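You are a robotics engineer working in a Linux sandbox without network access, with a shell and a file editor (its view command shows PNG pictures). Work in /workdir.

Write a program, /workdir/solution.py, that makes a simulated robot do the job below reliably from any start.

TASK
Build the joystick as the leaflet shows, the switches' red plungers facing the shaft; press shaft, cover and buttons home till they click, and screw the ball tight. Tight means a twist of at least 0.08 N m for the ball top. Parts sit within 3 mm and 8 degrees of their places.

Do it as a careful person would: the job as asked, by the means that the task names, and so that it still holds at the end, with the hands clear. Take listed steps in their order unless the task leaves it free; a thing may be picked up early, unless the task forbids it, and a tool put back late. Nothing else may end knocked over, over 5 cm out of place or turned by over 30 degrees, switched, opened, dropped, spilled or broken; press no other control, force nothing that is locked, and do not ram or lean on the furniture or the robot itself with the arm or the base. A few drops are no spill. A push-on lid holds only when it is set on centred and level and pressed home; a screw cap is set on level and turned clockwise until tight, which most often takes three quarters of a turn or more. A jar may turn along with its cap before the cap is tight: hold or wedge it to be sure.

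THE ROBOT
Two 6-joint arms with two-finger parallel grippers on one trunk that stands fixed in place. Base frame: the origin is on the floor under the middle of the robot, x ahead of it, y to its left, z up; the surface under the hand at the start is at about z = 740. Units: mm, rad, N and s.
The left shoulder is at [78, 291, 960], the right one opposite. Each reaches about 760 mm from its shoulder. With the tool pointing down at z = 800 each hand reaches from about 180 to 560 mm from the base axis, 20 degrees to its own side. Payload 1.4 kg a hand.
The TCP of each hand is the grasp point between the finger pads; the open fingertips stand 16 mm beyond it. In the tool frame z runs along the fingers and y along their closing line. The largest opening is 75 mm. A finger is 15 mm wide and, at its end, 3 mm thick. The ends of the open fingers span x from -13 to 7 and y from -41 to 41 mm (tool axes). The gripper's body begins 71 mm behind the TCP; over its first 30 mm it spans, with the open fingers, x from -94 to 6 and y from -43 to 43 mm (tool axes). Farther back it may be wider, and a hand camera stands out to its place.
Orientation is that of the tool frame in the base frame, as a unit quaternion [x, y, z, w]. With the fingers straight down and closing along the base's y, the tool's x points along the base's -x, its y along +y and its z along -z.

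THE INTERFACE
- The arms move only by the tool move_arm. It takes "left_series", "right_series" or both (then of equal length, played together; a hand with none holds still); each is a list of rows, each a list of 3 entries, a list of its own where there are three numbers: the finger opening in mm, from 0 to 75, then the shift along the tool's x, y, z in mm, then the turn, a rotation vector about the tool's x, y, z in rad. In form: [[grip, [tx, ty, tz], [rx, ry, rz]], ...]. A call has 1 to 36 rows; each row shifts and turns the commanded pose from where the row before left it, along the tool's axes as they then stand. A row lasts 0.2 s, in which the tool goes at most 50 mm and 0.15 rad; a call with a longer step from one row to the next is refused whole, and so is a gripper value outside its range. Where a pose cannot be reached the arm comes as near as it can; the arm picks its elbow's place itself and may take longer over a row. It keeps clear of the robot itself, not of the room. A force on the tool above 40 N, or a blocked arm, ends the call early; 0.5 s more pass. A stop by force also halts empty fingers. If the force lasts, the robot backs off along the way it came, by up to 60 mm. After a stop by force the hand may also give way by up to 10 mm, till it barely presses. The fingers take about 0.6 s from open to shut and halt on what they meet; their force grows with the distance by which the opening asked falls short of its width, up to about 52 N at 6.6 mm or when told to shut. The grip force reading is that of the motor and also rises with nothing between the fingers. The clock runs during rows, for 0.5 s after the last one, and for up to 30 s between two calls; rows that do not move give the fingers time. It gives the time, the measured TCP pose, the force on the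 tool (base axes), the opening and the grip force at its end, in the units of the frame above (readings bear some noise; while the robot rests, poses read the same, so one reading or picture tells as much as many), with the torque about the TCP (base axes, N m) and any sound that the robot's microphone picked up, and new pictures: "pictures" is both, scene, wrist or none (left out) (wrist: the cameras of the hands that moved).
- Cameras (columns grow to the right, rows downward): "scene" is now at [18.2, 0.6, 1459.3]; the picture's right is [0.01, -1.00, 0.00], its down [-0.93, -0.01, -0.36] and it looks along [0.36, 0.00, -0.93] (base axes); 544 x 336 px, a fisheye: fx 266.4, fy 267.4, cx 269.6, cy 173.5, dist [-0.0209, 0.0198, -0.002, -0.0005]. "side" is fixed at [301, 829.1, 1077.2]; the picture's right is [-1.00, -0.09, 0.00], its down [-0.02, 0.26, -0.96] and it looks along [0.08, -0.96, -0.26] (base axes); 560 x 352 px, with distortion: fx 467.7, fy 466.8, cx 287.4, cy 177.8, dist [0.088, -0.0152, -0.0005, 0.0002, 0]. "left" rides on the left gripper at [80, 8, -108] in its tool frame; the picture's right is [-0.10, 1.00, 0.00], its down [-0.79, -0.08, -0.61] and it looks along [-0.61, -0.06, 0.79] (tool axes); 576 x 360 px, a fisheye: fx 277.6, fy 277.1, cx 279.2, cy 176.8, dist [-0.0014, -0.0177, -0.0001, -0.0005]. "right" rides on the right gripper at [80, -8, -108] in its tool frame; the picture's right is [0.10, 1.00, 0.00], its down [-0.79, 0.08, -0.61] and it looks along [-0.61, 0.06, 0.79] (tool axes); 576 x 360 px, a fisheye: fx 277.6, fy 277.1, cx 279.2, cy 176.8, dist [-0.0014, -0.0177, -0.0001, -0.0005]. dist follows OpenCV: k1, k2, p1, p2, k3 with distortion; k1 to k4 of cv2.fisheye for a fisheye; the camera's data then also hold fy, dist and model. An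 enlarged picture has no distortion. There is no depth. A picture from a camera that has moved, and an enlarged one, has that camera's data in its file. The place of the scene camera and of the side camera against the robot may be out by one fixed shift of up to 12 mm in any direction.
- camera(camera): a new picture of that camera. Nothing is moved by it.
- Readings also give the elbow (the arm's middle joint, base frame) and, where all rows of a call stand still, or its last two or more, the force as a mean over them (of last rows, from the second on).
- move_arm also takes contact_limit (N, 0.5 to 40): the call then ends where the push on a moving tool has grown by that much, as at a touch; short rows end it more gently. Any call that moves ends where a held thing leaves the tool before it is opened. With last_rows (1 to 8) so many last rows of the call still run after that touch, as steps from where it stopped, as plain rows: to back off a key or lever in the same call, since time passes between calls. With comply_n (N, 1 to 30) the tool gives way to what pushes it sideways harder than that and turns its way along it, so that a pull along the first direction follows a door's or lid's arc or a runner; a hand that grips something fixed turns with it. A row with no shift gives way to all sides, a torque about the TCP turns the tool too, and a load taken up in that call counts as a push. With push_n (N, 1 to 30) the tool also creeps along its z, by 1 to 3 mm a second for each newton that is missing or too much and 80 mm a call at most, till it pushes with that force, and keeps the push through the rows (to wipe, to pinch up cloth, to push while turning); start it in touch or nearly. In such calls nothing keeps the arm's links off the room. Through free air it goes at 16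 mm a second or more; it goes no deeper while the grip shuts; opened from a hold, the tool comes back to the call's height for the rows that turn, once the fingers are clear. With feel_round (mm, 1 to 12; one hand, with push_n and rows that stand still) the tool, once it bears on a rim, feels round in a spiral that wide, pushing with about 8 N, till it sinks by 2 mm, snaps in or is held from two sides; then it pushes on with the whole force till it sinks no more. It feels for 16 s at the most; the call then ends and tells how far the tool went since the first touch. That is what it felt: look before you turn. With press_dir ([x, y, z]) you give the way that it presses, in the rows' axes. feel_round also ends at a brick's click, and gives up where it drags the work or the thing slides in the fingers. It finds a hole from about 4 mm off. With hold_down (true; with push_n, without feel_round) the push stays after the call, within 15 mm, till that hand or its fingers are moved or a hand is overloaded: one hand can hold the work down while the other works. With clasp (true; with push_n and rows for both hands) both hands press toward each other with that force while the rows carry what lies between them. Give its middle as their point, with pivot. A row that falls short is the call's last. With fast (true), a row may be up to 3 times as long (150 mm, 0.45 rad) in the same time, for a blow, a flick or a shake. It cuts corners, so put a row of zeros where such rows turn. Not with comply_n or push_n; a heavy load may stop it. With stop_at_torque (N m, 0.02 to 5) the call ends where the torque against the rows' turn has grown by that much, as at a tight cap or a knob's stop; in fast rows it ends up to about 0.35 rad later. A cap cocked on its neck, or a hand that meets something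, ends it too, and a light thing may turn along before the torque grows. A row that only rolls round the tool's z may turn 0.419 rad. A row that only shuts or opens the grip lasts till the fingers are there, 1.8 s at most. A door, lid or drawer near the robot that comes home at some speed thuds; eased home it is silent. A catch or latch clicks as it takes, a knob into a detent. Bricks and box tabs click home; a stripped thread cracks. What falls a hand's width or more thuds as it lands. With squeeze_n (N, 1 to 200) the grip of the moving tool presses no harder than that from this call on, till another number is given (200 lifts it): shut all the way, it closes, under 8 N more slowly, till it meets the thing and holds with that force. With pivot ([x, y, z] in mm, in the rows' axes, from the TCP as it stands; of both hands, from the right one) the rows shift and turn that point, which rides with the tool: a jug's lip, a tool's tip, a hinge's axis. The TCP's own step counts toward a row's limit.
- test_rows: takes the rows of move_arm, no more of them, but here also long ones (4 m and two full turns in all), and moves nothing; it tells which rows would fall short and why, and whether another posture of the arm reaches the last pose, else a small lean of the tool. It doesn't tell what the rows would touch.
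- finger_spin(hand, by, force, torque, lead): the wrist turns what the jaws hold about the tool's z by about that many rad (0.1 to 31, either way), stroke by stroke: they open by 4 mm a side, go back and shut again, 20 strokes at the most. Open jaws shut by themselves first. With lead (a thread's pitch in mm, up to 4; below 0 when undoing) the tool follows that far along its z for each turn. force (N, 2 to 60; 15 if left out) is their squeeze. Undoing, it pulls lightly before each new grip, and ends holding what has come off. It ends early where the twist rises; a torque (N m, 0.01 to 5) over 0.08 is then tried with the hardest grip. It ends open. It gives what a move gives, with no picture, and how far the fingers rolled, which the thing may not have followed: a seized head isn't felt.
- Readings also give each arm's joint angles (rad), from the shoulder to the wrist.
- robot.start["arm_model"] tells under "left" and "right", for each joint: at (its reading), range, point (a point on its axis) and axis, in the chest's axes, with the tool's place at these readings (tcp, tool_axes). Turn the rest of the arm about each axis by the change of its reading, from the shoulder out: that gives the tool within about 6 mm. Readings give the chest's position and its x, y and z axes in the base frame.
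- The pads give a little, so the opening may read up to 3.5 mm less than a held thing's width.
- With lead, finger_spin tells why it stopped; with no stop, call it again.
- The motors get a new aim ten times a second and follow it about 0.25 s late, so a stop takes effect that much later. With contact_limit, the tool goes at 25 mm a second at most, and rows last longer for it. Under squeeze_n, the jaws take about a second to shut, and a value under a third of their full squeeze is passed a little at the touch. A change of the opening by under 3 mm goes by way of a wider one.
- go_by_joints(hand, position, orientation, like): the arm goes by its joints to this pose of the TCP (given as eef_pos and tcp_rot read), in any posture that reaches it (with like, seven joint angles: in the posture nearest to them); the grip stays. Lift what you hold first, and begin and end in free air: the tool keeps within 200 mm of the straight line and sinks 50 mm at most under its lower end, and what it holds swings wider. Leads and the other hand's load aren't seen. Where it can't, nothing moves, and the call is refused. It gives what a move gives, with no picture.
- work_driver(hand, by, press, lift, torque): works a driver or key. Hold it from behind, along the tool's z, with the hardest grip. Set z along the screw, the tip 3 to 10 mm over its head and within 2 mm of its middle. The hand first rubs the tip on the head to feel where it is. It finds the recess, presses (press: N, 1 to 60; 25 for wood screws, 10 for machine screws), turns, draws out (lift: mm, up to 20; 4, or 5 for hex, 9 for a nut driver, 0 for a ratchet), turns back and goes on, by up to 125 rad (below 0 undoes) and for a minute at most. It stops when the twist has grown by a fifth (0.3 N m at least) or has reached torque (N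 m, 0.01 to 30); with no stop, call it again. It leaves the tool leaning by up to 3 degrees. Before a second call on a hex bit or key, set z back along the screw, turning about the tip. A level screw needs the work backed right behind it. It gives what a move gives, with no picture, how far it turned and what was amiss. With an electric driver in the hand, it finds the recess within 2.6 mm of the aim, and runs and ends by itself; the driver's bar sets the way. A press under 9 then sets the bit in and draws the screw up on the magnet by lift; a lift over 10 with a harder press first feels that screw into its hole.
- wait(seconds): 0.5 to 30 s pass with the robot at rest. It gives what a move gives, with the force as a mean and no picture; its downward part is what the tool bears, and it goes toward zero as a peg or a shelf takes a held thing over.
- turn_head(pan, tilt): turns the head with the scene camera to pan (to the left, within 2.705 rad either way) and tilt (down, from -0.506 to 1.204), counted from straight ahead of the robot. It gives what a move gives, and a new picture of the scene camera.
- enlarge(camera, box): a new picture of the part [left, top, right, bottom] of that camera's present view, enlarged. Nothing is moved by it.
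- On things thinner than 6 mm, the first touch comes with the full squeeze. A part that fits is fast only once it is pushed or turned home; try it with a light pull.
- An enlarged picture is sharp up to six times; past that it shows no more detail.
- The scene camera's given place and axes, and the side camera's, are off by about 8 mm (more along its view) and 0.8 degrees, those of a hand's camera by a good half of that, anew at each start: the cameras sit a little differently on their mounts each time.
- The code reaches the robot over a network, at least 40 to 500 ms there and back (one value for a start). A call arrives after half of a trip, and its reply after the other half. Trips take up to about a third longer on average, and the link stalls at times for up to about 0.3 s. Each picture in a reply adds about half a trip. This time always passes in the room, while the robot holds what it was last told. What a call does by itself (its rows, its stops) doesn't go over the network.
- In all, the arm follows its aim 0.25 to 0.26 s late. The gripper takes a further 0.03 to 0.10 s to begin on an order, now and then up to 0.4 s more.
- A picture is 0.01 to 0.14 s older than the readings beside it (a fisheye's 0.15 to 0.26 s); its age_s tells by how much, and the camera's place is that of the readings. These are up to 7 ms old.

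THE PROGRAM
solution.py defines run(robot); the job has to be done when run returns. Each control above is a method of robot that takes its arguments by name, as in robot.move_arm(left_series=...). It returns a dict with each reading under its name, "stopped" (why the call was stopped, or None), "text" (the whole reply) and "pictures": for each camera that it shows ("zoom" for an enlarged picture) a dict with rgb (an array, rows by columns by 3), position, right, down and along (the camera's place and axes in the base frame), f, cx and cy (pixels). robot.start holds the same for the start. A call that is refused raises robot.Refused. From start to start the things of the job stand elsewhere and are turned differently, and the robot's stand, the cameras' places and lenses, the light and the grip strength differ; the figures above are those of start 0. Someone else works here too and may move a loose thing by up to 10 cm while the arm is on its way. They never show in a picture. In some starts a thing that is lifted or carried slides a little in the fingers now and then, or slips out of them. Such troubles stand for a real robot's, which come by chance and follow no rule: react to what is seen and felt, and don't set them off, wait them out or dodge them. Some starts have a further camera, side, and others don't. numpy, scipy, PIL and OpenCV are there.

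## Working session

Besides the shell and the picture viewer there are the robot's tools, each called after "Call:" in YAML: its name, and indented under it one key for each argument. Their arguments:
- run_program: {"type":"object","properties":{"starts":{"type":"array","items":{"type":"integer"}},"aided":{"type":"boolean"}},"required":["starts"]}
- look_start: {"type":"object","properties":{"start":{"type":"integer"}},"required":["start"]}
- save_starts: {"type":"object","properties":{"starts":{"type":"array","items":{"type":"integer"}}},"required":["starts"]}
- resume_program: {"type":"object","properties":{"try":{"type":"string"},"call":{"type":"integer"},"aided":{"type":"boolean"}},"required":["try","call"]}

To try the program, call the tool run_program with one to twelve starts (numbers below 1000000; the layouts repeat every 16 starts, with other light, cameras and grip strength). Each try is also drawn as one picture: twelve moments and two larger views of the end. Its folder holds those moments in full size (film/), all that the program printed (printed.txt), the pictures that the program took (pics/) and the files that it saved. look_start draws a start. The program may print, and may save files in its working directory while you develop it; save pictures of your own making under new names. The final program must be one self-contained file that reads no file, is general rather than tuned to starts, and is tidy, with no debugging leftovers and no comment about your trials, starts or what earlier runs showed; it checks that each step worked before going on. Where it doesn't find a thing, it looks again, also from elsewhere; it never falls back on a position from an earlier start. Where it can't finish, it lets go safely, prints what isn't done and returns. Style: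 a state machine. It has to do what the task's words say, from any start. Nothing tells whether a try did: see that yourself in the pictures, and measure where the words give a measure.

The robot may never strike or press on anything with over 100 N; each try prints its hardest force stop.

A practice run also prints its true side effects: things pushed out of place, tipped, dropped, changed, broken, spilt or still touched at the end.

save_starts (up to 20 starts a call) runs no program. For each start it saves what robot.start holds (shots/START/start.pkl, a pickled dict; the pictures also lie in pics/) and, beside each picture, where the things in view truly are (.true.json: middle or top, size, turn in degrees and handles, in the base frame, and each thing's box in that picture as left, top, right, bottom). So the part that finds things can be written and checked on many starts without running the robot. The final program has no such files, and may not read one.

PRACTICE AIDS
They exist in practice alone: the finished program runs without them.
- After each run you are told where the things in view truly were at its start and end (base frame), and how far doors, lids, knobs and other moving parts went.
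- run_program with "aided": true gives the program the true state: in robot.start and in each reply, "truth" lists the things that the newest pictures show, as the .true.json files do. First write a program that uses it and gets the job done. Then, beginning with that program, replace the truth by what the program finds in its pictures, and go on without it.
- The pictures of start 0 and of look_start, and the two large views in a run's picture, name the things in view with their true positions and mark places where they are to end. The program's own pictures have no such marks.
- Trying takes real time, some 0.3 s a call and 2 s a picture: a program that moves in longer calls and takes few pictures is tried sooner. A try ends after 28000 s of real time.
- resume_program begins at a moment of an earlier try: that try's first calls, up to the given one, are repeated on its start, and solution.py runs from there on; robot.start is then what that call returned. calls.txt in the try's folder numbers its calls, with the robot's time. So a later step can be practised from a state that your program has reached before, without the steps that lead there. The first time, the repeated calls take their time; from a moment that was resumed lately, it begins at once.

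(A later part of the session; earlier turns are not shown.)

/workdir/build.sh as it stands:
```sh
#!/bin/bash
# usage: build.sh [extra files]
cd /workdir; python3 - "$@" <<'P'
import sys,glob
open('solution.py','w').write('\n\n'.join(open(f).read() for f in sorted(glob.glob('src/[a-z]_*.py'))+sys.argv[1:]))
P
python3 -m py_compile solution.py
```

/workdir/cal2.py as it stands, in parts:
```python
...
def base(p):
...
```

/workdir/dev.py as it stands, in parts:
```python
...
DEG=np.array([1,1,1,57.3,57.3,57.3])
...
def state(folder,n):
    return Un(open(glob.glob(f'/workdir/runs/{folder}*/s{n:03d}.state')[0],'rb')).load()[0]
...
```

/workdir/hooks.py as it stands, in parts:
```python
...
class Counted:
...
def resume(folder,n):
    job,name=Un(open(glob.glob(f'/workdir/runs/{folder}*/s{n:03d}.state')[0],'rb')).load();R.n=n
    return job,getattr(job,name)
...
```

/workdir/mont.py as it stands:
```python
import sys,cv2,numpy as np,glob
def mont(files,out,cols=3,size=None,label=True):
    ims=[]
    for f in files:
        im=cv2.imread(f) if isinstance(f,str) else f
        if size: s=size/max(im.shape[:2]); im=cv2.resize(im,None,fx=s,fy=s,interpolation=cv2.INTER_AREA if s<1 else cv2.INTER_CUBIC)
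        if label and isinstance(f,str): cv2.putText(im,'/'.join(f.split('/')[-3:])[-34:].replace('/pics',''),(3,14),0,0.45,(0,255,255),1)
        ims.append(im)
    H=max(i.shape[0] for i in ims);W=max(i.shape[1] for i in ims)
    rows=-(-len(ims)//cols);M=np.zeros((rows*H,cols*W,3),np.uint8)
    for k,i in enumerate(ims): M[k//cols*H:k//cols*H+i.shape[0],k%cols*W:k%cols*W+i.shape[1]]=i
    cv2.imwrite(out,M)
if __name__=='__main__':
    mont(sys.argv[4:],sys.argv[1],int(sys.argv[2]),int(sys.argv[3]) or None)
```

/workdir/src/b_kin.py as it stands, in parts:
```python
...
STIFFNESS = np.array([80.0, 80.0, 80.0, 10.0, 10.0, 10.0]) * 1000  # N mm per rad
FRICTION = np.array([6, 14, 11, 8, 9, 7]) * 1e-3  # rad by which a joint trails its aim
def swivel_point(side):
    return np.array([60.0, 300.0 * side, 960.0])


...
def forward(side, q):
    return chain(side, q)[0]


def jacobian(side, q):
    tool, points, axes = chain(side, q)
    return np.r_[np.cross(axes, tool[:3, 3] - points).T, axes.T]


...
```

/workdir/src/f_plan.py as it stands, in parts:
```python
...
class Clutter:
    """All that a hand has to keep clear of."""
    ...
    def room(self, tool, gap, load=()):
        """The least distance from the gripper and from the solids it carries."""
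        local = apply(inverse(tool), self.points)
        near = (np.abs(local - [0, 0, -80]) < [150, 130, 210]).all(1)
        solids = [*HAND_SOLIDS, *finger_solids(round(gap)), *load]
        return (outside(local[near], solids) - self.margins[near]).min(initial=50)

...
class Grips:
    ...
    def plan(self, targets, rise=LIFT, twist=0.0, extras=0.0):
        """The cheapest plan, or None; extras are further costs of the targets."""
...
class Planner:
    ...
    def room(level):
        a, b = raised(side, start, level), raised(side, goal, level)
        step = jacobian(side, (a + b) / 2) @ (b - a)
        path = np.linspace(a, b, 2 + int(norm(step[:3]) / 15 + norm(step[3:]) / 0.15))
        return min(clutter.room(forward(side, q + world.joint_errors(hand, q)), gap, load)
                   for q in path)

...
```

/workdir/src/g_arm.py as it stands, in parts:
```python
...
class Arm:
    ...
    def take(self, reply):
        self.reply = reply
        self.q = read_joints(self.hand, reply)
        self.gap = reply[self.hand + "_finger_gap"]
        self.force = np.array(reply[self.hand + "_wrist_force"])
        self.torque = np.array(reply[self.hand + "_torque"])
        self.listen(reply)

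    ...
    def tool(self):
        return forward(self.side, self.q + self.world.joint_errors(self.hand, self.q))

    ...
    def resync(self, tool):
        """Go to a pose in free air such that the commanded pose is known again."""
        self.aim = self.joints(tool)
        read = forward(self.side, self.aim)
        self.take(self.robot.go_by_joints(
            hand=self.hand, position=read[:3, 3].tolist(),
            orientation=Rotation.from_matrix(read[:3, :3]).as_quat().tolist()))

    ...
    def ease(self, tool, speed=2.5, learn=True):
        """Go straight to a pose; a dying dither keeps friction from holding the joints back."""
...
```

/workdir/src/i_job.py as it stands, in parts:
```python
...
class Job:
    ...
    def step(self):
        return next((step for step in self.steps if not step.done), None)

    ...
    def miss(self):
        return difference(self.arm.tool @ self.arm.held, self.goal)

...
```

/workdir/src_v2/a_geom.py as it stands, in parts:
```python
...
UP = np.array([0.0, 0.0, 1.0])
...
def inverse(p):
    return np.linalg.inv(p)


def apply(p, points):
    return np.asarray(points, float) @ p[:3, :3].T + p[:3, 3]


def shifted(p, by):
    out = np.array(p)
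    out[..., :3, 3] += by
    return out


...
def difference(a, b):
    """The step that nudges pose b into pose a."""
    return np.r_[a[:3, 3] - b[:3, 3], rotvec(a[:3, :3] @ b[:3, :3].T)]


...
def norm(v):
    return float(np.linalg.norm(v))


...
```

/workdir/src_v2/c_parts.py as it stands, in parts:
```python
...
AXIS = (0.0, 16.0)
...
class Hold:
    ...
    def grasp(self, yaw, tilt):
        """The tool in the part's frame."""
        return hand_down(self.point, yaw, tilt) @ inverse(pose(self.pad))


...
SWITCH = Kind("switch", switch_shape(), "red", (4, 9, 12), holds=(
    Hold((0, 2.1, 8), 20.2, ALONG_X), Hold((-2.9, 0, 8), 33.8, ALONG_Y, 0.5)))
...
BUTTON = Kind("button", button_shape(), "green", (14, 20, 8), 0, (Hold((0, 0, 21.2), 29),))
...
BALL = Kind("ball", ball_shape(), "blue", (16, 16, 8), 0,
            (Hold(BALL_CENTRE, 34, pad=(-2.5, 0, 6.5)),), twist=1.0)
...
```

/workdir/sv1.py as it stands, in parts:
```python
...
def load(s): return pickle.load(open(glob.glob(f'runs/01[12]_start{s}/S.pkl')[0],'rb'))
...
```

```bash
cd /workdir; export OMP_NUM_THREADS=1; sed -n '/plan button 1/,/plan sleeve/p' runs/033_start83/printed.txt | grep -v "^== \|^   T\|see button\|down\|press" | cut -c1-150; cat > t3.py <<'E'
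from dev import *
import re,collections
rows=collections.defaultdict(list)
for f in sorted(glob.glob('runs/03[34]_*/printed.txt')):
    d=f.split('/')[1];t=open(f).read()
    for n in re.findall(r'== insert call (\d+)',t):
        j=state(d,int(n));a=j.arm
        if a.load is None or norm(j.miss()[:2])>6: continue
        rows[a.load.kind.name].append((a.aim-a.q,jacobian(a.side,a.q)[2]/STIFFNESS,j.miss()[2]-j.catches[0]-5))
    for n in re.findall(r'== release call (\d+)',t):
        j=state(d,int(n))
        if j.step.kind is BUTTON: print(d[9:],n,(j.miss()*DEG).round(1),round(-math.asin(j.plan.grasp[2,0]),2),end=' | ')
print()
for k,v in rows.items():
    e=np.array([x[0] for x in v]);J=np.array([x[1] for x in v]);W=1/FRICTION
    print(k,len(v),'weight',((e*W)*(J*W)).sum()/((J*W)**2).sum(),'mean',e.mean(0)*1e3,'sd',e.std(0)*1e3,'z',np.mean([x[2] for x in v]).round(1))
E
python3 t3.py
```

```text
282 plan button 1 button left (0, 0, 21.2) -0.0 1.86 [305.6  89.5 740. ] False 0.0
291 grip 27.3 29
295 load button 0.82 0.81 0.82 160 [-0.1 -0.4  0.1  0.6 -0.1  0. ] [-0.3 -0.4  0.1  0.6 -0.4  0.1]
295 see base 0.83 464 [ 1.   0.5  0.1 -0.3  0.2  0.4]
297 load button 0.81 0.83 0.81 161 [-0.1 -0.3  0.1  0.3 -0.2  0. ] [-0.3 -0.3  0.4  0.2 -0.3  0. ]
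297 see base 0.84 436 [-0.8 -1.6  0.1 -0.2  0.1 -0.3]
297 hover [-0.9  3.9 21.4  0.   0.1  0.3] [ 2.3  7.  -5.5  4.   0.2  0.4]
299 load button 0.84 0.84 0.84 159 [-0.1 -0.1  0.1  0.5 -0.1  0. ] [-0.2 -0.1  0.2  0.5 -0.1  0.1]
299 see base 0.86 402 [-0.3 -0.4  0.  -0.2  0.1 -0.1]
299 hover [-2.1  2.3 20.3 -0.1  0.5  0. ] [ 1.6  7.  -5.5  4.  -0.4  0.7]
301 load button 0.85 0.87 0.85 161 [ 0.2 -0.1 -0.1  0.1  0.5  0. ] [ 0.4 -0.  -0.3 -0.   0.6  0. ]
301 see base 0.86 391 [-0.4 -0.6  0.1 -0.2  0.1 -0.1]
301 hover [-4.   3.1 17.7  0.7  1.1  0.2] [ 1.5  7.  -5.5  4.   0.4 -0.5]
303 peck [-4.8  4.  15.6  0.6  0.5 -0. ] [-3.2  3.1  2.3]
317 see base 0.84 226 [ 0.5 -0.4  0.  -0.2  0.1 -0.1]
317 seated button 0.87 86 [ 0.4  0.   0.1 -0.7  0.7  0. ]
319 grip 27.7 29
320 pull [-0.2  0.   5.5] [ 4.7 -3.2  0. ]
323 load button 0.9 0.9 0.9 164 [-0.6 -0.1  0.1 -0.1 -0.7 -0. ] [-0.8 -0.2  0.4 -0.1 -0.8 -0.1]
323 see base 0.83 378 [-0.3  0.   0.5 -0.2  0.  -0. ]
323 hover [-1.3  0.4 16.3 -0.  -0.5 -0.1] [ 2.6  7.  -5.5  4.  -0.4 -0.4]
325 load button 0.91 0.9 0.91 164 [ 0.1  0.1  0.1 -0.3 -0.  -0. ] [-0.1  0.1  0.3 -0.3 -0.  -0.1]
325 see base 0.82 397 [ 0.1  0.2  0.1 -0.1  0.   0. ]
325 hover [-2.1  0.5 23.3  0.3 -0.3 -0.1] [ 3.   7.  -5.5  4.  -1.1 -1.1]
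327 load button 0.85 0.84 0.85 165 [-0.3 -0.2  0.1  0.3 -0.1  0. ] [-0.5 -0.2  0.3  0.3 -0.2  0.2]
327 see base 0.85 383 [-0.3  0.4  0.  -0.1  0.1  0. ]
327 hover [-3.8  2.5 20.2  0.1  0.6  0.1] [ 3.   7.  -5.5  4.  -0.7 -1.7]
329 peck [-2.6  3.  15.5  0.3  0.1  0. ] [-5.5  5.6  1.9]
   ! 339 move_arm heard: snap
369 plan button 2 button right (0, 0, 21.2) -0.0 2.02 [ 313.3 -101.2  740. ] False 0.0
378 grip 27.8 29
381 load button 0.95 0.95 0.95 168 [-0.1  0.4  0.  -0.2 -0.3 -0. ] [-0.1  0.4  0.1 -0.2 -0.3 -0. ]
381 see base 0.95 284 [-2.4  1.2  1.3  0.3  0.1  0.4]
383 load button 0.85 0.87 0.85 165 [-0.4 -0.3 -0.1  0.2 -0.   0. ] [-0.3 -0.3 -0.2  0.2 -0.1  0. ]
383 see base 0.94 251 [-0.4  0.2  1.7  0.2  0.1 -0.1]
383 hover [-1.8 -0.8 21.9 -0.1  0.  -0. ] [ 1.8  1.  -3.1 -0.3 -1.   1.5]
385 load button 0.89 0.89 0.89 165 [ 0.2  0.2  0.  -0.2  0.1 -0. ] [ 0.2  0.2  0.1 -0.2  0.1 -0. ]
385 see base 0.93 246 [ 0.5 -0.7  1.   0.2  0.1 -0.1]
385 hover [-0.9  0.6 22.7 -0.3  0.1  0.2] [ 1.6 -0.2 -1.6 -1.2 -0.8  1.4]
387 peck [-1.8  0.2 10.3 -0.2  0.5  0.3] [-2.8 -2.7  0.7]
   ! 394 move_arm heard: snap
397 plan sleeve sleeve right (0, 0, 22) 0.38 1.89 [ 359.2 -161.4  740. ] False 0.0
82 1199 [-0.3 -0.2  2.   0.   0.1 -0.2] -0.0 | 82 1240 [ 1.8 -0.1  5.8  0.  -0.1  0.1] 0.55 | 83 304 [-6.4  4.3 15.4  0.7  0.5 -0. ] -0.0 | 83 330 [-4.7  4.1 15.3  0.3  0.1 -0.1] -0.0 | 83 388 [-1.1  0.3  5.3  0.1  0.2  0.2] -0.0 | 84 772 [ 1.3  1.1  4.2  0.  -0.2  0. ] 0.38 | 84 805 [ 2.6  1.1 11.   0.7 -1.  -0. ] 0.38 | 86 269 [-0.6 -0.   4.4 -0.1  0.2 -0.1] -0.0 | 86 292 [-0.3 -1.   4.7 -0.1  0.   0. ] -0.0 | 87 285 [-0.7 -0.8  5.6 -0.   0.2 -0.2] -0.0 | 87 319 [ 0.4 -0.2  4.9 -0.1  0.   0. ] -0.0 | 88 293 [ 1.1 -0.4  8.   0.2 -0.5  0.1] -0.0 | 88 322 [ 0.4 -0.4  6.4  0.1 -0.3 -0. ] -0.0 | 89 315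 [ 1.  -0.5  3.7  0.2 -0.3  0.1] -0.0 | 89 348 [ 0.4 -1.2  6.8 -0.  -0.2  0.1] -0.0 | 90 262 [ 0.6 -1.   5.8 -0.1 -0.1  0. ] -0.0 | 90 289 [ 2.3 -0.4  7.5 -0.2 -0.2  0.2] 0.55 | 91 317 [-0.5 -0.4  5.5 -0.  -0.1 -0.1] -0.0 | 91 339 [-0.3 -0.4  4.3  0.1  0.1 -0.1] -0.0 | 93 282 [ 0.8  1.2  6.5 -0.1 -0.4  0.1] -0.0 | 93 312 [ 0.   0.8  5.2  0.5 -0.1 -0. ] -0.0 | 96 350 [ 0.8 -0.7  6.2 -0.  -0.3 -0.2] -0.0 | 96 387 [ 0.5 -1.3  4.7 -0.2 -0.1  0. ] -0.0 | 
switch 51 weight 0.057503376258383095 mean [ 0.19  1.3  -1.45  0.03 -0.62  1.12] sd [1.53 4.68 5.95 3.98 1.64 2.19] z -0.3
shaft 13 weight 0.6550778062173198 mean [ 0.06 -4.48 -2.95 -2.02  1.14  0.46] sd [1.27 4.67 8.65 6.7  3.02 2.07] z -1.9
ring 24 weight 0.07955357939603792 mean [ 0.1  -1.42 -2.51 -0.16  0.05  0.52] sd [1.57 5.54 9.09 6.89 2.28 2.49] z -1.4
cover 22 weight 0.8678266018955755 mean [-0.04 -1.71 -7.95  1.73  0.35  0.95] sd [1.23 4.63 9.73 6.83 3.17 1.68] z -1.2
button 23 weight 0.316062000095198 mean [ 0.48  2.47 -5.49  1.05  0.35  0.27] sd [ 2.19  6.69 13.55  7.18  1.96  2.68] z -0.8
sleeve 22 weight 0.3659886982162101 mean [ 0.29 -1.11 -4.23  0.18  0.17 -0.03] sd [2.18 4.67 7.83 6.04 1.89 2.39] z -1.2
ball 11 weight 0.3239643166737707 mean [ 0.84 -0.87 -2.44 -1.09  0.06  0.43] sd [1.81 4.86 4.44 2.83 1.6  2.09] z -2.0
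```

```bash
cd /workdir; export OMP_NUM_THREADS=1; cat > t3.py <<'E'
from dev import *
import re,collections
rows=[]
W={'shaft':.55,'cover':.6,'ball':.25}
for f in sorted(glob.glob('runs/03[34]_*/printed.txt')):
    d=f.split('/')[1];t=open(f).read()
    for n in re.findall(r'== insert call (\d+)',t):
        j=state(d,int(n));a=j.arm
        if a.load is None or norm(j.miss()[:2])>9: continue
        J=jacobian(a.side,a.q);e=a.aim-a.q-W.get(a.load.kind.name,.1)*J[2]/STIFFNESS
        c=(J@e)[:3];r=(a.tool[:3,3]-swivel_point(a.side))*[1,1,0];r/=norm(r)
        rows.append((a.q[2],*e*1e3,c@r,c[2],norm(j.miss()[:2])))
rows=np.array(rows)
for lo,hi in((0,.6),(.6,.7),(.7,.8),(.8,.9),(.9,1.1),(1.1,1.4),(1.4,3)):
    m=rows[(rows[:,0]>lo)&(rows[:,0]<=hi)]
    if len(m): print(lo,hi,len(m),m[:,1:].mean(0).round(1),m[:,1:].std(0).round(1))
E
python3 t3.py
```

```text
0.6 0.7 3 [ 0.2  6.2 -5.5  1.2 -0.5 -0.2  0.1 -1.7  0.8] [0.4 5.9 9.3 6.6 0.9 1.6 0.2 0.6 0.2]
0.7 0.8 5 [  1.   10.5 -21.    8.3   0.9   1.    1.9  -0.    2.5] [ 1.8  8.2 20.  10.4  2.3  2.8  1.9  2.6  1.9]
0.8 0.9 19 [ 0.3  0.6 -1.2 -0.5 -0.3  0.4  0.3  0.   1. ] [1.8 5.7 9.4 7.7 2.2 2.3 0.9 2.4 0.6]
0.9 1.1 60 [ 0.   0.2 -2.5 -0.1  0.4  0.9  0.6  0.6  1.2] [1.6 5.3 9.4 6.4 1.7 2.2 1.  2.  0.9]
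1.1 1.4 61 [ 0.1  1.3 -3.   0.6 -0.1  0.5  0.6  0.2  1.1] [1.8 4.2 5.5 3.6 2.1 2.4 1.  1.9 0.7]
1.4 3 18 [ 1.  -0.7 -0.   0.3 -1.3  0.3  0.   0.3  1. ] [1.6 3.8 4.2 2.8 1.6 2.2 1.  1.2 0.3]
```

```bash
cd /workdir; export OMP_NUM_THREADS=1; cat > t3.py <<'E'
from dev import *
for n in (301,304,307,327):
    j=state('033_start83',n);a=j.arm;w=j.world
    print(n,a.q,a.aim-a.q,a.force,a.torque,'shaft top in tool',apply(inverse(a.tool)@j.base.pose,[*AXIS,103]),'room',Clutter(w).room(a.tool,a.gap))
E
python3 t3.py; d=runs/033_start83;python3 mont.py pics/m2.png 3 420 $d/v297_see.jpg $d/v301_load.jpg $d/v317_seated.jpg
```

```text
301 [-0.69  1.11  0.76  1.28 -0.    0.09] [ 0.    0.01 -0.04  0.02  0.   -0.  ] [-4.   2.9 -1. ] [0.   0.   0.01] shaft top in tool [-32.92  58.47 -24.74] room 14.837132237315927
304 [-0.69  1.08  0.83  1.24  0.    0.09] [ 0.    0.04 -0.03 -0.02 -0.   -0.  ] [-1.6  1.9  4.3] [0.01 0.04 0.  ] shaft top in tool [-35.82  59.34 -26.48] room 12.44174004558647
307 [-0.69  1.05  0.81  1.3   0.    0.09] [ 0.    0.02 -0.05  0.02 -0.   -0.  ] [-2.   2.5 -0.9] [-0.02  0.    0.  ] shaft top in tool [-41.51  58.68  -5.48] room 25.8272690007948
327 [-0.69  1.1   0.77  1.29 -0.02  0.09] [ 0.    0.02 -0.05  0.02 -0.   -0.  ] [-3.5  3.3 -1.6] [ 0.01 -0.01  0.02] shaft top in tool [-36.25  58.1  -19.87] room 20.48971109678621
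```

View /workdir/pics/m2.png

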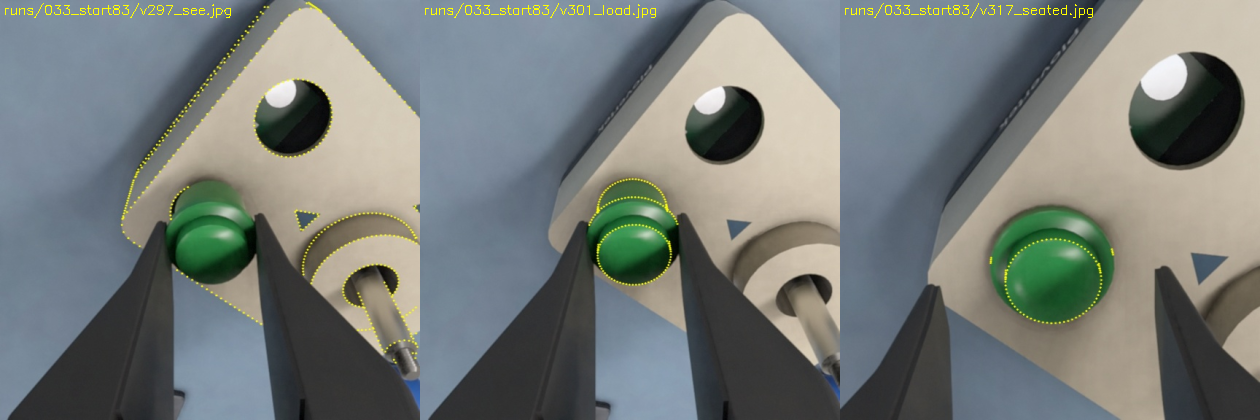

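```bash
cd /workdir; export OMP_NUM_THREADS=1; cat > t3.py <<'E'
from dev import *
import re
for d,lo,hi in (('033_start83',225,370),):
  t=open(f'runs/{d}/printed.txt').read()
  for s,n in re.findall(r'== (\w+) call (\d+)',t):
    if lo<int(n)<hi and s in('insert','check','align','carry','fetch','press_home','peer','choose'):
        j=state(d,int(n));a=j.arms['left']
        print(n,s,a.q.round(2),((a.aim-a.q)*1e3).round(0),(difference(forward(1,a.aim),forward(1,a.q))*DEG).round(1))
E
python3 t3.py; python3 -c "
import pickle,glob
s=pickle.load(open(sorted(glob.glob('shots/*/start.pkl'))[0],'rb'))
print([ (j['range']) for j in s['arm_model']['left']['joints']] if 'joints' in s['arm_model']['left'] else s['arm_model']['left'])"
```

```text
227 check [-0.65  0.97  0.79  1.39 -0.04 -1.53] [ -0.   7. -27.  10.   2.   4.] [ 2.4 -1.7  3.7 -0.3 -0.5  0.2]
228 choose [-0.65  0.97  0.79  1.39 -0.04 -1.53] [ -0.   7. -27.  10.   2.   4.] [ 2.4 -1.7  3.7 -0.3 -0.5  0.2]
228 fetch [-0.65  0.97  0.79  1.39 -0.04 -1.53] [ -0.   7. -27.  10.   2.   4.] [ 2.4 -1.7  3.7 -0.3 -0.5  0.2]
237 carry [-0.21  0.77  1.5   0.91 -0.02 -0.62] [  1. -16. -20.  16.   1.   0.] [ 5.7 -0.8 10.5 -0.2 -1.2  0.1]
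237 peer [-0.21  0.77  1.5   0.91 -0.02 -0.62] [  1. -16. -20.  16.   1.   0.] [ 5.7 -0.8 10.5 -0.2 -1.2  0.1]
240 align [-0.65  0.93  0.76  1.46 -0.02 -1.79] [  2.   6. -19.   8.   4.   0.] [ 2.2  0.2  2.2  0.  -0.4  0.1]
246 insert [-0.65  0.92  0.96  1.27 -0.02 -1.79] [ -0.   5. -34.  19.   3.   2.] [ 3.1 -1.8  6.4 -0.2 -0.6  0.1]
248 align [-0.65  0.94  0.98  1.25 -0.03 -1.79] [ -1.   9. -26.  20.   4.   2.] [ 1.2 -0.3  2.6  0.3 -0.   0.1]
254 insert [-0.65  0.94  1.09  1.12 -0.02 -1.79] [  0.   7. -28.  14.   5.   5.] [ 3.6 -1.6  4.2 -0.  -0.5  0.3]
261 choose [-0.66  0.92  1.09  1.13 -0.01 -1.78] [  2.   8. -29.  15.  -1.   3.] [ 3.4 -1.3  3.3 -0.2 -0.2  0.3]
282 fetch [-0.66  0.92  1.09  1.13 -0.01 -1.78] [  2.   8. -29.  15.  -1.   3.] [ 3.4 -1.3  3.3 -0.2 -0.2  0.3]
292 carry [-0.73  0.6   1.87  0.69 -0.02 -0.06] [  2.  -8. -23.  17.   2.   0.] [ 5.4 -3.6  6.7 -0.5 -0.7  0.1]
295 align [-0.69  1.06  0.78  1.28 -0.02  0.08] [  6.  41. -59.  33.   6.   4.] [ 3.8  1.7 -4.4  0.8  0.4  0.6]
301 insert [-0.69  1.11  0.76  1.28 -0.    0.09] [  1.  13. -41.  20.   1.  -2.] [ 3.5 -1.7  3.4 -0.2 -0.4 -0.1]
307 press_home [-0.69  1.05  0.81  1.3   0.    0.09] [  3.  16. -47.  24.  -1.  -3.] [ 4.2 -1.5  4.  -0.3 -0.3 -0. ]
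316 check [-0.69  1.16  0.64  1.38  0.    0.09] [  4.  23. -61.  30.   1.   0.] [ 4.2 -1.   3.5 -0.2 -0.4  0.2]
321 align [-0.69  1.12  0.75  1.29  0.    0.09] [  3.  13. -47.  33.  -2.  -1.] [ 2.3 -0.6  5.4 -0.1  0.   0.1]
327 insert [-0.69  1.1   0.77  1.29 -0.02  0.09] [  3.  22. -48.  20.  -0.  -3.] [ 4.4 -1.5  0.9 -0.2 -0.3  0. ]
333 press_home [-0.69  1.04  0.82  1.3  -0.01  0.09] [  3.  15. -52.  29.  -1.  -2.] [ 4.2 -1.6  5.4 -0.3 -0.3  0.1]
341 choose [-0.69  1.17  0.6   1.4  -0.01  0.09] [  3.  29. -57.  32.   1.  -5.] [ 2.2  0.4  0.   0.2  0.2 -0.1]
369 fetch [-0.69  1.17  0.6   1.4  -0.01  0.09] [  3.  29. -57.  32.   1.  -5.] [ 2.2  0.4  0.   0.2  0.2 -0.1]
{'at': [0.49079, 0.18815, 0.0, 1.4865, 1.46346, 1.56207, 0.48573], 'range': [[-2.58309, 3.01942], [-1.53589, 2.05949], [0.0, 0.0], [0.03491, 3.05433], [-1.53589, 1.53589], [0.03491, 3.10669], [-2.05949, 2.05949]], 'point': [[60.0, 300.0, -40.9], [77.6, 290.6, 0.0], [77.6, 290.6, 0.0], [121.2, 267.3, 259.3], [341.6, 149.5, 293.6], [376.6, 130.8, 219.7], [341.8, 149.1, 184.3]], 'axis': [[0.0, 0.0, -1.0], [0.4714, 0.8819, 0.0], [0.0, 0.0, 0.0], [0.4714, 0.8819, 0.0], [0.4714, 0.8819, 0.0], [0.8819, -0.4714, 0.0034], [0.0011, 0.0093, 1.0]], 'slides': [False, False, False, False, False, False, False], 'tcp': [297.6, 148.1, 53.4], 'tool_axes': [[-1.0, 0.0052, 0.0011], [0.0051, 0.9999, -0.0093], [-0.0011, -0.0093, -1.0]]}
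```

```bash
cd /workdir; export OMP_NUM_THREADS=1; cat > t3.py <<'E'
from dev import *
import re
for f in sorted(glob.glob('runs/03[34]_*/printed.txt')):
  d=f.split('/')[1];t=open(f).read();o=d[9:]+':';last=None;seq=[]
  for s,n in re.findall(r'== (\w+) call (\d+)',t):
    if s in('check','press_home') or s=='insert':
        j=state(d,int(n));a=j.arm
        if s=='insert' and (j.step.kind not in(SWITCH,BUTTON,BALL) or j.attempts): continue
        if s!='insert' and j.step.kind is SWITCH: continue
        c=difference(forward(a.side,a.aim),forward(a.side,a.q));r=(a.tool[:3,3]-swivel_point(a.side))*[1,1,0];r/=norm(r)
        o+=f' {a.hand[0]}{c[:3]@r:.0f},{c[:3]@np.cross(UP,r):.0f},{c[2]:.0f}'.replace('-0','0')
  print(o)
E
python3 t3.py
```

```text
80: r0,0,1 l0,-1,0 r1,-1,1 r-1,-2,-3 r-1,-1,0
82: r1,0,1 r1,0,-1 r0,0,2 r-2,0,-2 r0,0,3 r1,0,2 r3,-1,4 r1,0,0 r5,0,6 r1,0,4 r-1,0,0
83: l1,-1,2 r-1,-1,-1 l1,1,0 l0,0,0 l3,0,4 l4,1,3 l4,1,4 l4,2,4 l4,1,5 r1,1,1 r2,0,4 r2,2,7 r1,1,0
84: r3,0,4 r0,0,1 r2,0,0 r0,0,-2 r1,1,3 r0,0,-1 r4,2,6 r0,0,-1 r3,2,4 r2,-1,4 r0,-1,-1
86: r0,0,-2 r-1,-1,-2 r0,0,0 r0,0,-1 r2,0,2 l0,0,-2 l2,1,4 l2,1,0 l3,1,4 r3,0,4 r1,0,4
87: l0,1,-4 r0,0,-1 r0,0,-1 l-1,0,-3 l1,-1,5 l0,-1,0 l0,-1,6 l-2,1,-1 l-1,0,2 l0,-1,4 r1,0,4
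88: r-1,0,-1 r1,-2,0 l0,1,2 l0,0,0 r1,1,3 l2,0,3 l1,2,5 r-1,0,-1 r1,0,4 l2,-1,6 l2,1,1
89: l0,0,-1 l0,-1,-1 l0,-1,0 l1,0,1 r3,1,7 l1,-1,-2 l2,0,4 l2,-1,3 l5,0,6 l3,1,4 l1,2,1
90: l-1,2,-3 l0,0,0 l-1,1,-3 l1,-1,2 r1,0,2 l2,0,1 l3,1,4 l2,2,1 l4,1,5 l2,1,4 l1,1,-2
91: l0,0,-1 l0,1,-4 l0,1,-2 l1,2,2 r2,-1,3 l1,-2,-1 l2,0,5 l1,-1,-3 l3,0,4 l3,-2,2 r2,1,3
93: r-1,0,-1 l2,0,5 r0,1,-2 r0,0,-1 r3,-1,4 r0,1,1 r1,0,3 r-1,0,0 r1,-1,3 r3,0,5 r1,1,2
96: r0,0,-1 r0,0,0 l1,0,-2 l1,0,1 r2,1,7 l0,1,0 l3,1,4 l0,1,0 l4,2,4 r3,0,4 r2,-1,1
```

```bash
cd /workdir; cat > go.py <<'E'
def run(robot):
    global R
    R=Counted(robot);job,st=resume('033_start83',307);a=job.arms['left'];a.take(robot.start)
    def show(t): print(t,a.q.round(2).tolist(),((a.aim-a.q)*1e3).round(0),(difference(forward(1,a.aim),forward(1,a.q))*DEG).round(1))
    show('start');goal=shifted(a.tool,UP*10);a.droop=np.zeros(6)
    for k in range(2): a.ease(goal,learn=False);show('ease')
    a.resync(goal);show('resync')
    for k in range(2): a.ease(goal,learn=False);show('ease')
    a.ease(shifted(goal,UP*10),learn=False);show('up')
    a.ease(goal,learn=False);show('down')
    a.ease(shifted(goal,[-25,20,0]),learn=False);show('in')
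    a.ease(goal,learn=False);show('out')
    a.ease(shifted(goal,[6,-5,0]),learn=False);show('out more')
    a.ease(goal,learn=False);show('back')
    a.resync(goal);a.ease(goal,learn=False);show('resync ease')
E
./build.sh hooks.py go.py
```

```text
(no output)
```

Call:
resume_program:
  try: "033_start83"
  call: 307

```text
start 83: the program ran to its end; ended at 647 s after 13 calls; force stops 0; side effects: none; picture: runs/036_start83/film.png
truly, at the start (base frame, mm): joystick base middle [459.0, 32.0, 756.0], turned -81.0 degrees; micro switch middle [375.0, -60.0, 745.0], turned 85.0 degrees; micro switch middle [618.0, -111.0, 745.0], turned -78.0 degrees; micro switch middle [454.0, -98.0, 745.0], turned -8.0 degrees; micro switch middle [650.0, 65.0, 745.0], turned 89.0 degrees; actuator ring middle [341.0, 228.0, 746.0], turned 111.0 degrees; dust sleeve middle [357.0, -165.0, 756.0], turned -116.0 degrees; steel shaft middle [524.0, -140.0, 791.0], turned -57.0 degrees; joystick cover middle [454.0, 223.0, 764.0], turned 12.0 degrees; fire button middle [311.0, -103.0, 754.0], turned 35.0 degrees; fire button middle [306.0, 86.0, 754.0], turned 74.0 degrees; ball top middle [601.0, -3.0, 757.0], turned -149.0 degrees; brown mailer right front ear middle [347.0, 573.0, 741.0], turned to -0.0 degrees (shut 90.0, open 0.0); brown mailer right inner wall middle [424.0, 506.0, 741.0], turned to 0.0 degrees (shut 90.0, open 0.0); brown mailer right wall top middle [424.0, 535.0, 741.0], turned to 0.0 degrees (shut 90.0, open 0.0); parts holder middle [539.0, -162.0, 748.0], turned -57.0 degrees
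truly, at the end (base frame, mm): joystick base middle [459.0, 32.0, 756.0], turned -81.0 degrees; micro switch middle [451.0, 34.0, 769.0], turned 99.0 degrees; micro switch middle [498.0, 35.0, 769.0], turned -81.0 degrees; micro switch middle [475.0, 12.0, 769.0], turned -171.0 degrees; micro switch middle [474.0, 57.0, 769.0], turned 9.0 degrees; actuator ring middle [474.0, 34.0, 770.0], turned -14.0 degrees; dust sleeve middle [357.0, -165.0, 756.0], turned -116.0 degrees; steel shaft middle [475.0, 34.0, 797.0], turned -82.0 degrees; joystick cover middle [459.0, 32.0, 777.0], turned -80.0 degrees; fire button middle [311.0, -103.0, 754.0], turned 35.0 degrees; fire button middle [412.0, 8.0, 801.0], turned 85.0 degrees; ball top middle [601.0, -3.0, 757.0], turned -149.0 degrees; parts holder middle [539.0, -162.0, 748.0], turned -57.0 degrees; leaflet middle [805.0, 3.0, 873.0], turned -98.0 degrees; address label middle [563.0, 385.0, 815.0], turned -90.0 degrees; label feeder middle [607.0, 385.0, 777.0], turned -90.0 degrees
truly, parts that move: brown mailer right front ear turns from 90 (shut) to 0 (open) degrees: -0 at the start, -0 to -0 on the way, -0 at the end; brown mailer right inner wall turns from 90 (shut) to 0 (open) degrees: 0 at the start, 0 to 0 on the way, 0 at the end; brown mailer right wall top turns from 90 (shut) to 0 (open) degrees: 0 at the start, 0 to 0 on the way, 0 at the end; brown mailer right outer wall turns from 90 (shut) to 0 (open) degrees: -0 at the start, -0 to -0 on the way, -0 at the end
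start [-0.69, 1.05, 0.8, 1.31, 0.0, 0.09] [  3.  14. -40.  18.   0.  -2.] [ 4.  -1.4  3.  -0.3 -0.4  0. ]
ease [-0.7, 1.03, 0.81, 1.32, 0.0, 0.09] [  2.  17. -45.  24.   0.  -1.] [ 3.3 -1.3  2.9 -0.1 -0.2  0.1]
ease [-0.7, 1.03, 0.82, 1.32, 0.0, 0.09] [  2.  20. -49.  24.   0.  -0.] [ 3.7 -1.9  2.3 -0.2 -0.2  0.1]
resync [-0.69, 1.04, 0.77, 1.34, 0.0, 0.09] [ 1. 13. -3.  3.  0. -0.] [-0.8  1.1 -5.1  0.5  0.6  0. ]
ease [-0.7, 1.05, 0.77, 1.34, 0.0, 0.09] [ 1.  5. -5.  4.  1. -1.] [ 0.3  0.8 -0.7  0.2  0.1  0. ]
ease [-0.69, 1.05, 0.77, 1.34, 0.0, 0.09] [-0.  5. -4.  0.  2.  0.] [ 0.6 -0.1 -1.1  0.1 -0.1 -0. ]
up [-0.69, 1.04, 0.74, 1.38, 0.0, 0.09] [  0.   6. -15.   6.   0.   2.] [ 1.2 -0.8  0.7 -0.1 -0.1  0.1]
down [-0.7, 1.05, 0.77, 1.35, 0.0, 0.09] [ 2.  1. -7. -2.  0. -0.] [ 2.1 -0.5  0.7 -0.3 -0.3  0.1]
in [-0.69, 0.87, 1.12, 1.18, 0.0, 0.09] [-0. -5. -8.  2.  0.  3.] [ 1.6 -1.5  3.7 -0.4 -0.5  0.1]
out [-0.69, 1.04, 0.78, 1.34, 0.0, 0.09] [  0.  12. -15.   7.   0.  -0.] [ 0.5 -0.2 -1.8  0.2  0.2  0. ]
out more [-0.69, 1.11, 0.64, 1.4, 0.0, 0.09] [ 0.  1.  1.  2. -1. -1.] [-0.6  0.5 -0.5  0.1  0.2 -0. ]
back [-0.69, 1.05, 0.77, 1.35, 0.0, 0.09] [ 0. -4.  2. -3. -1.  2.] [ 0.4 -0.6  1.4 -0.2 -0.2  0.1]
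resync ease [-0.69, 1.05, 0.76, 1.35, 0.0, 0.09] [-1. -4.  5. -4.  2.  2.] [ 0.2 -0.1  0.8 -0.  -0.2  0.1]
```

```bash
cd /workdir && ls && wc -l src/*.py
```

```text
__pycache__
an1.py
an2.py
an3.py
an4.py
an5.py
an6.py
an7.py
an8.py
an9.py
b1.py
b2.py
build.sh
bundle.py
cal1.py
cal2.pkl
cal2.py
cal3.pkl
cal3.py
cal4.py
cal5.py
cal6.pkl
cal6.py
cal7.py
cal8.py
cal9.pkl
cal9.py
dev.py
dev0.py
dump.py
ed.py
exp_a.py
exp_arm.py
final.sh
final_v1.py
go.py
go0.py
head.txt
hooks.py
kin.py
kin0.py
lib0.py
lib1.py
mont.py
pics
pl1.py
pl2.py
rep.sh
runs
shots
solution.py
src
src_v1
src_v2
start0
sv1.py
sv2.py
sv3.py
sv4.py
sv5.py
sv6.py
t1.py
t2.py
t3.py
tail.txt
  238 src/a_geom.py
  130 src/b_kin.py
  178 src/c_parts.py
  261 src/d_vision.py
  279 src/e_world.py
  297 src/f_plan.py
  238 src/g_arm.py
   85 src/h_eyes.py
  495 src/i_job.py
 2201 total
```

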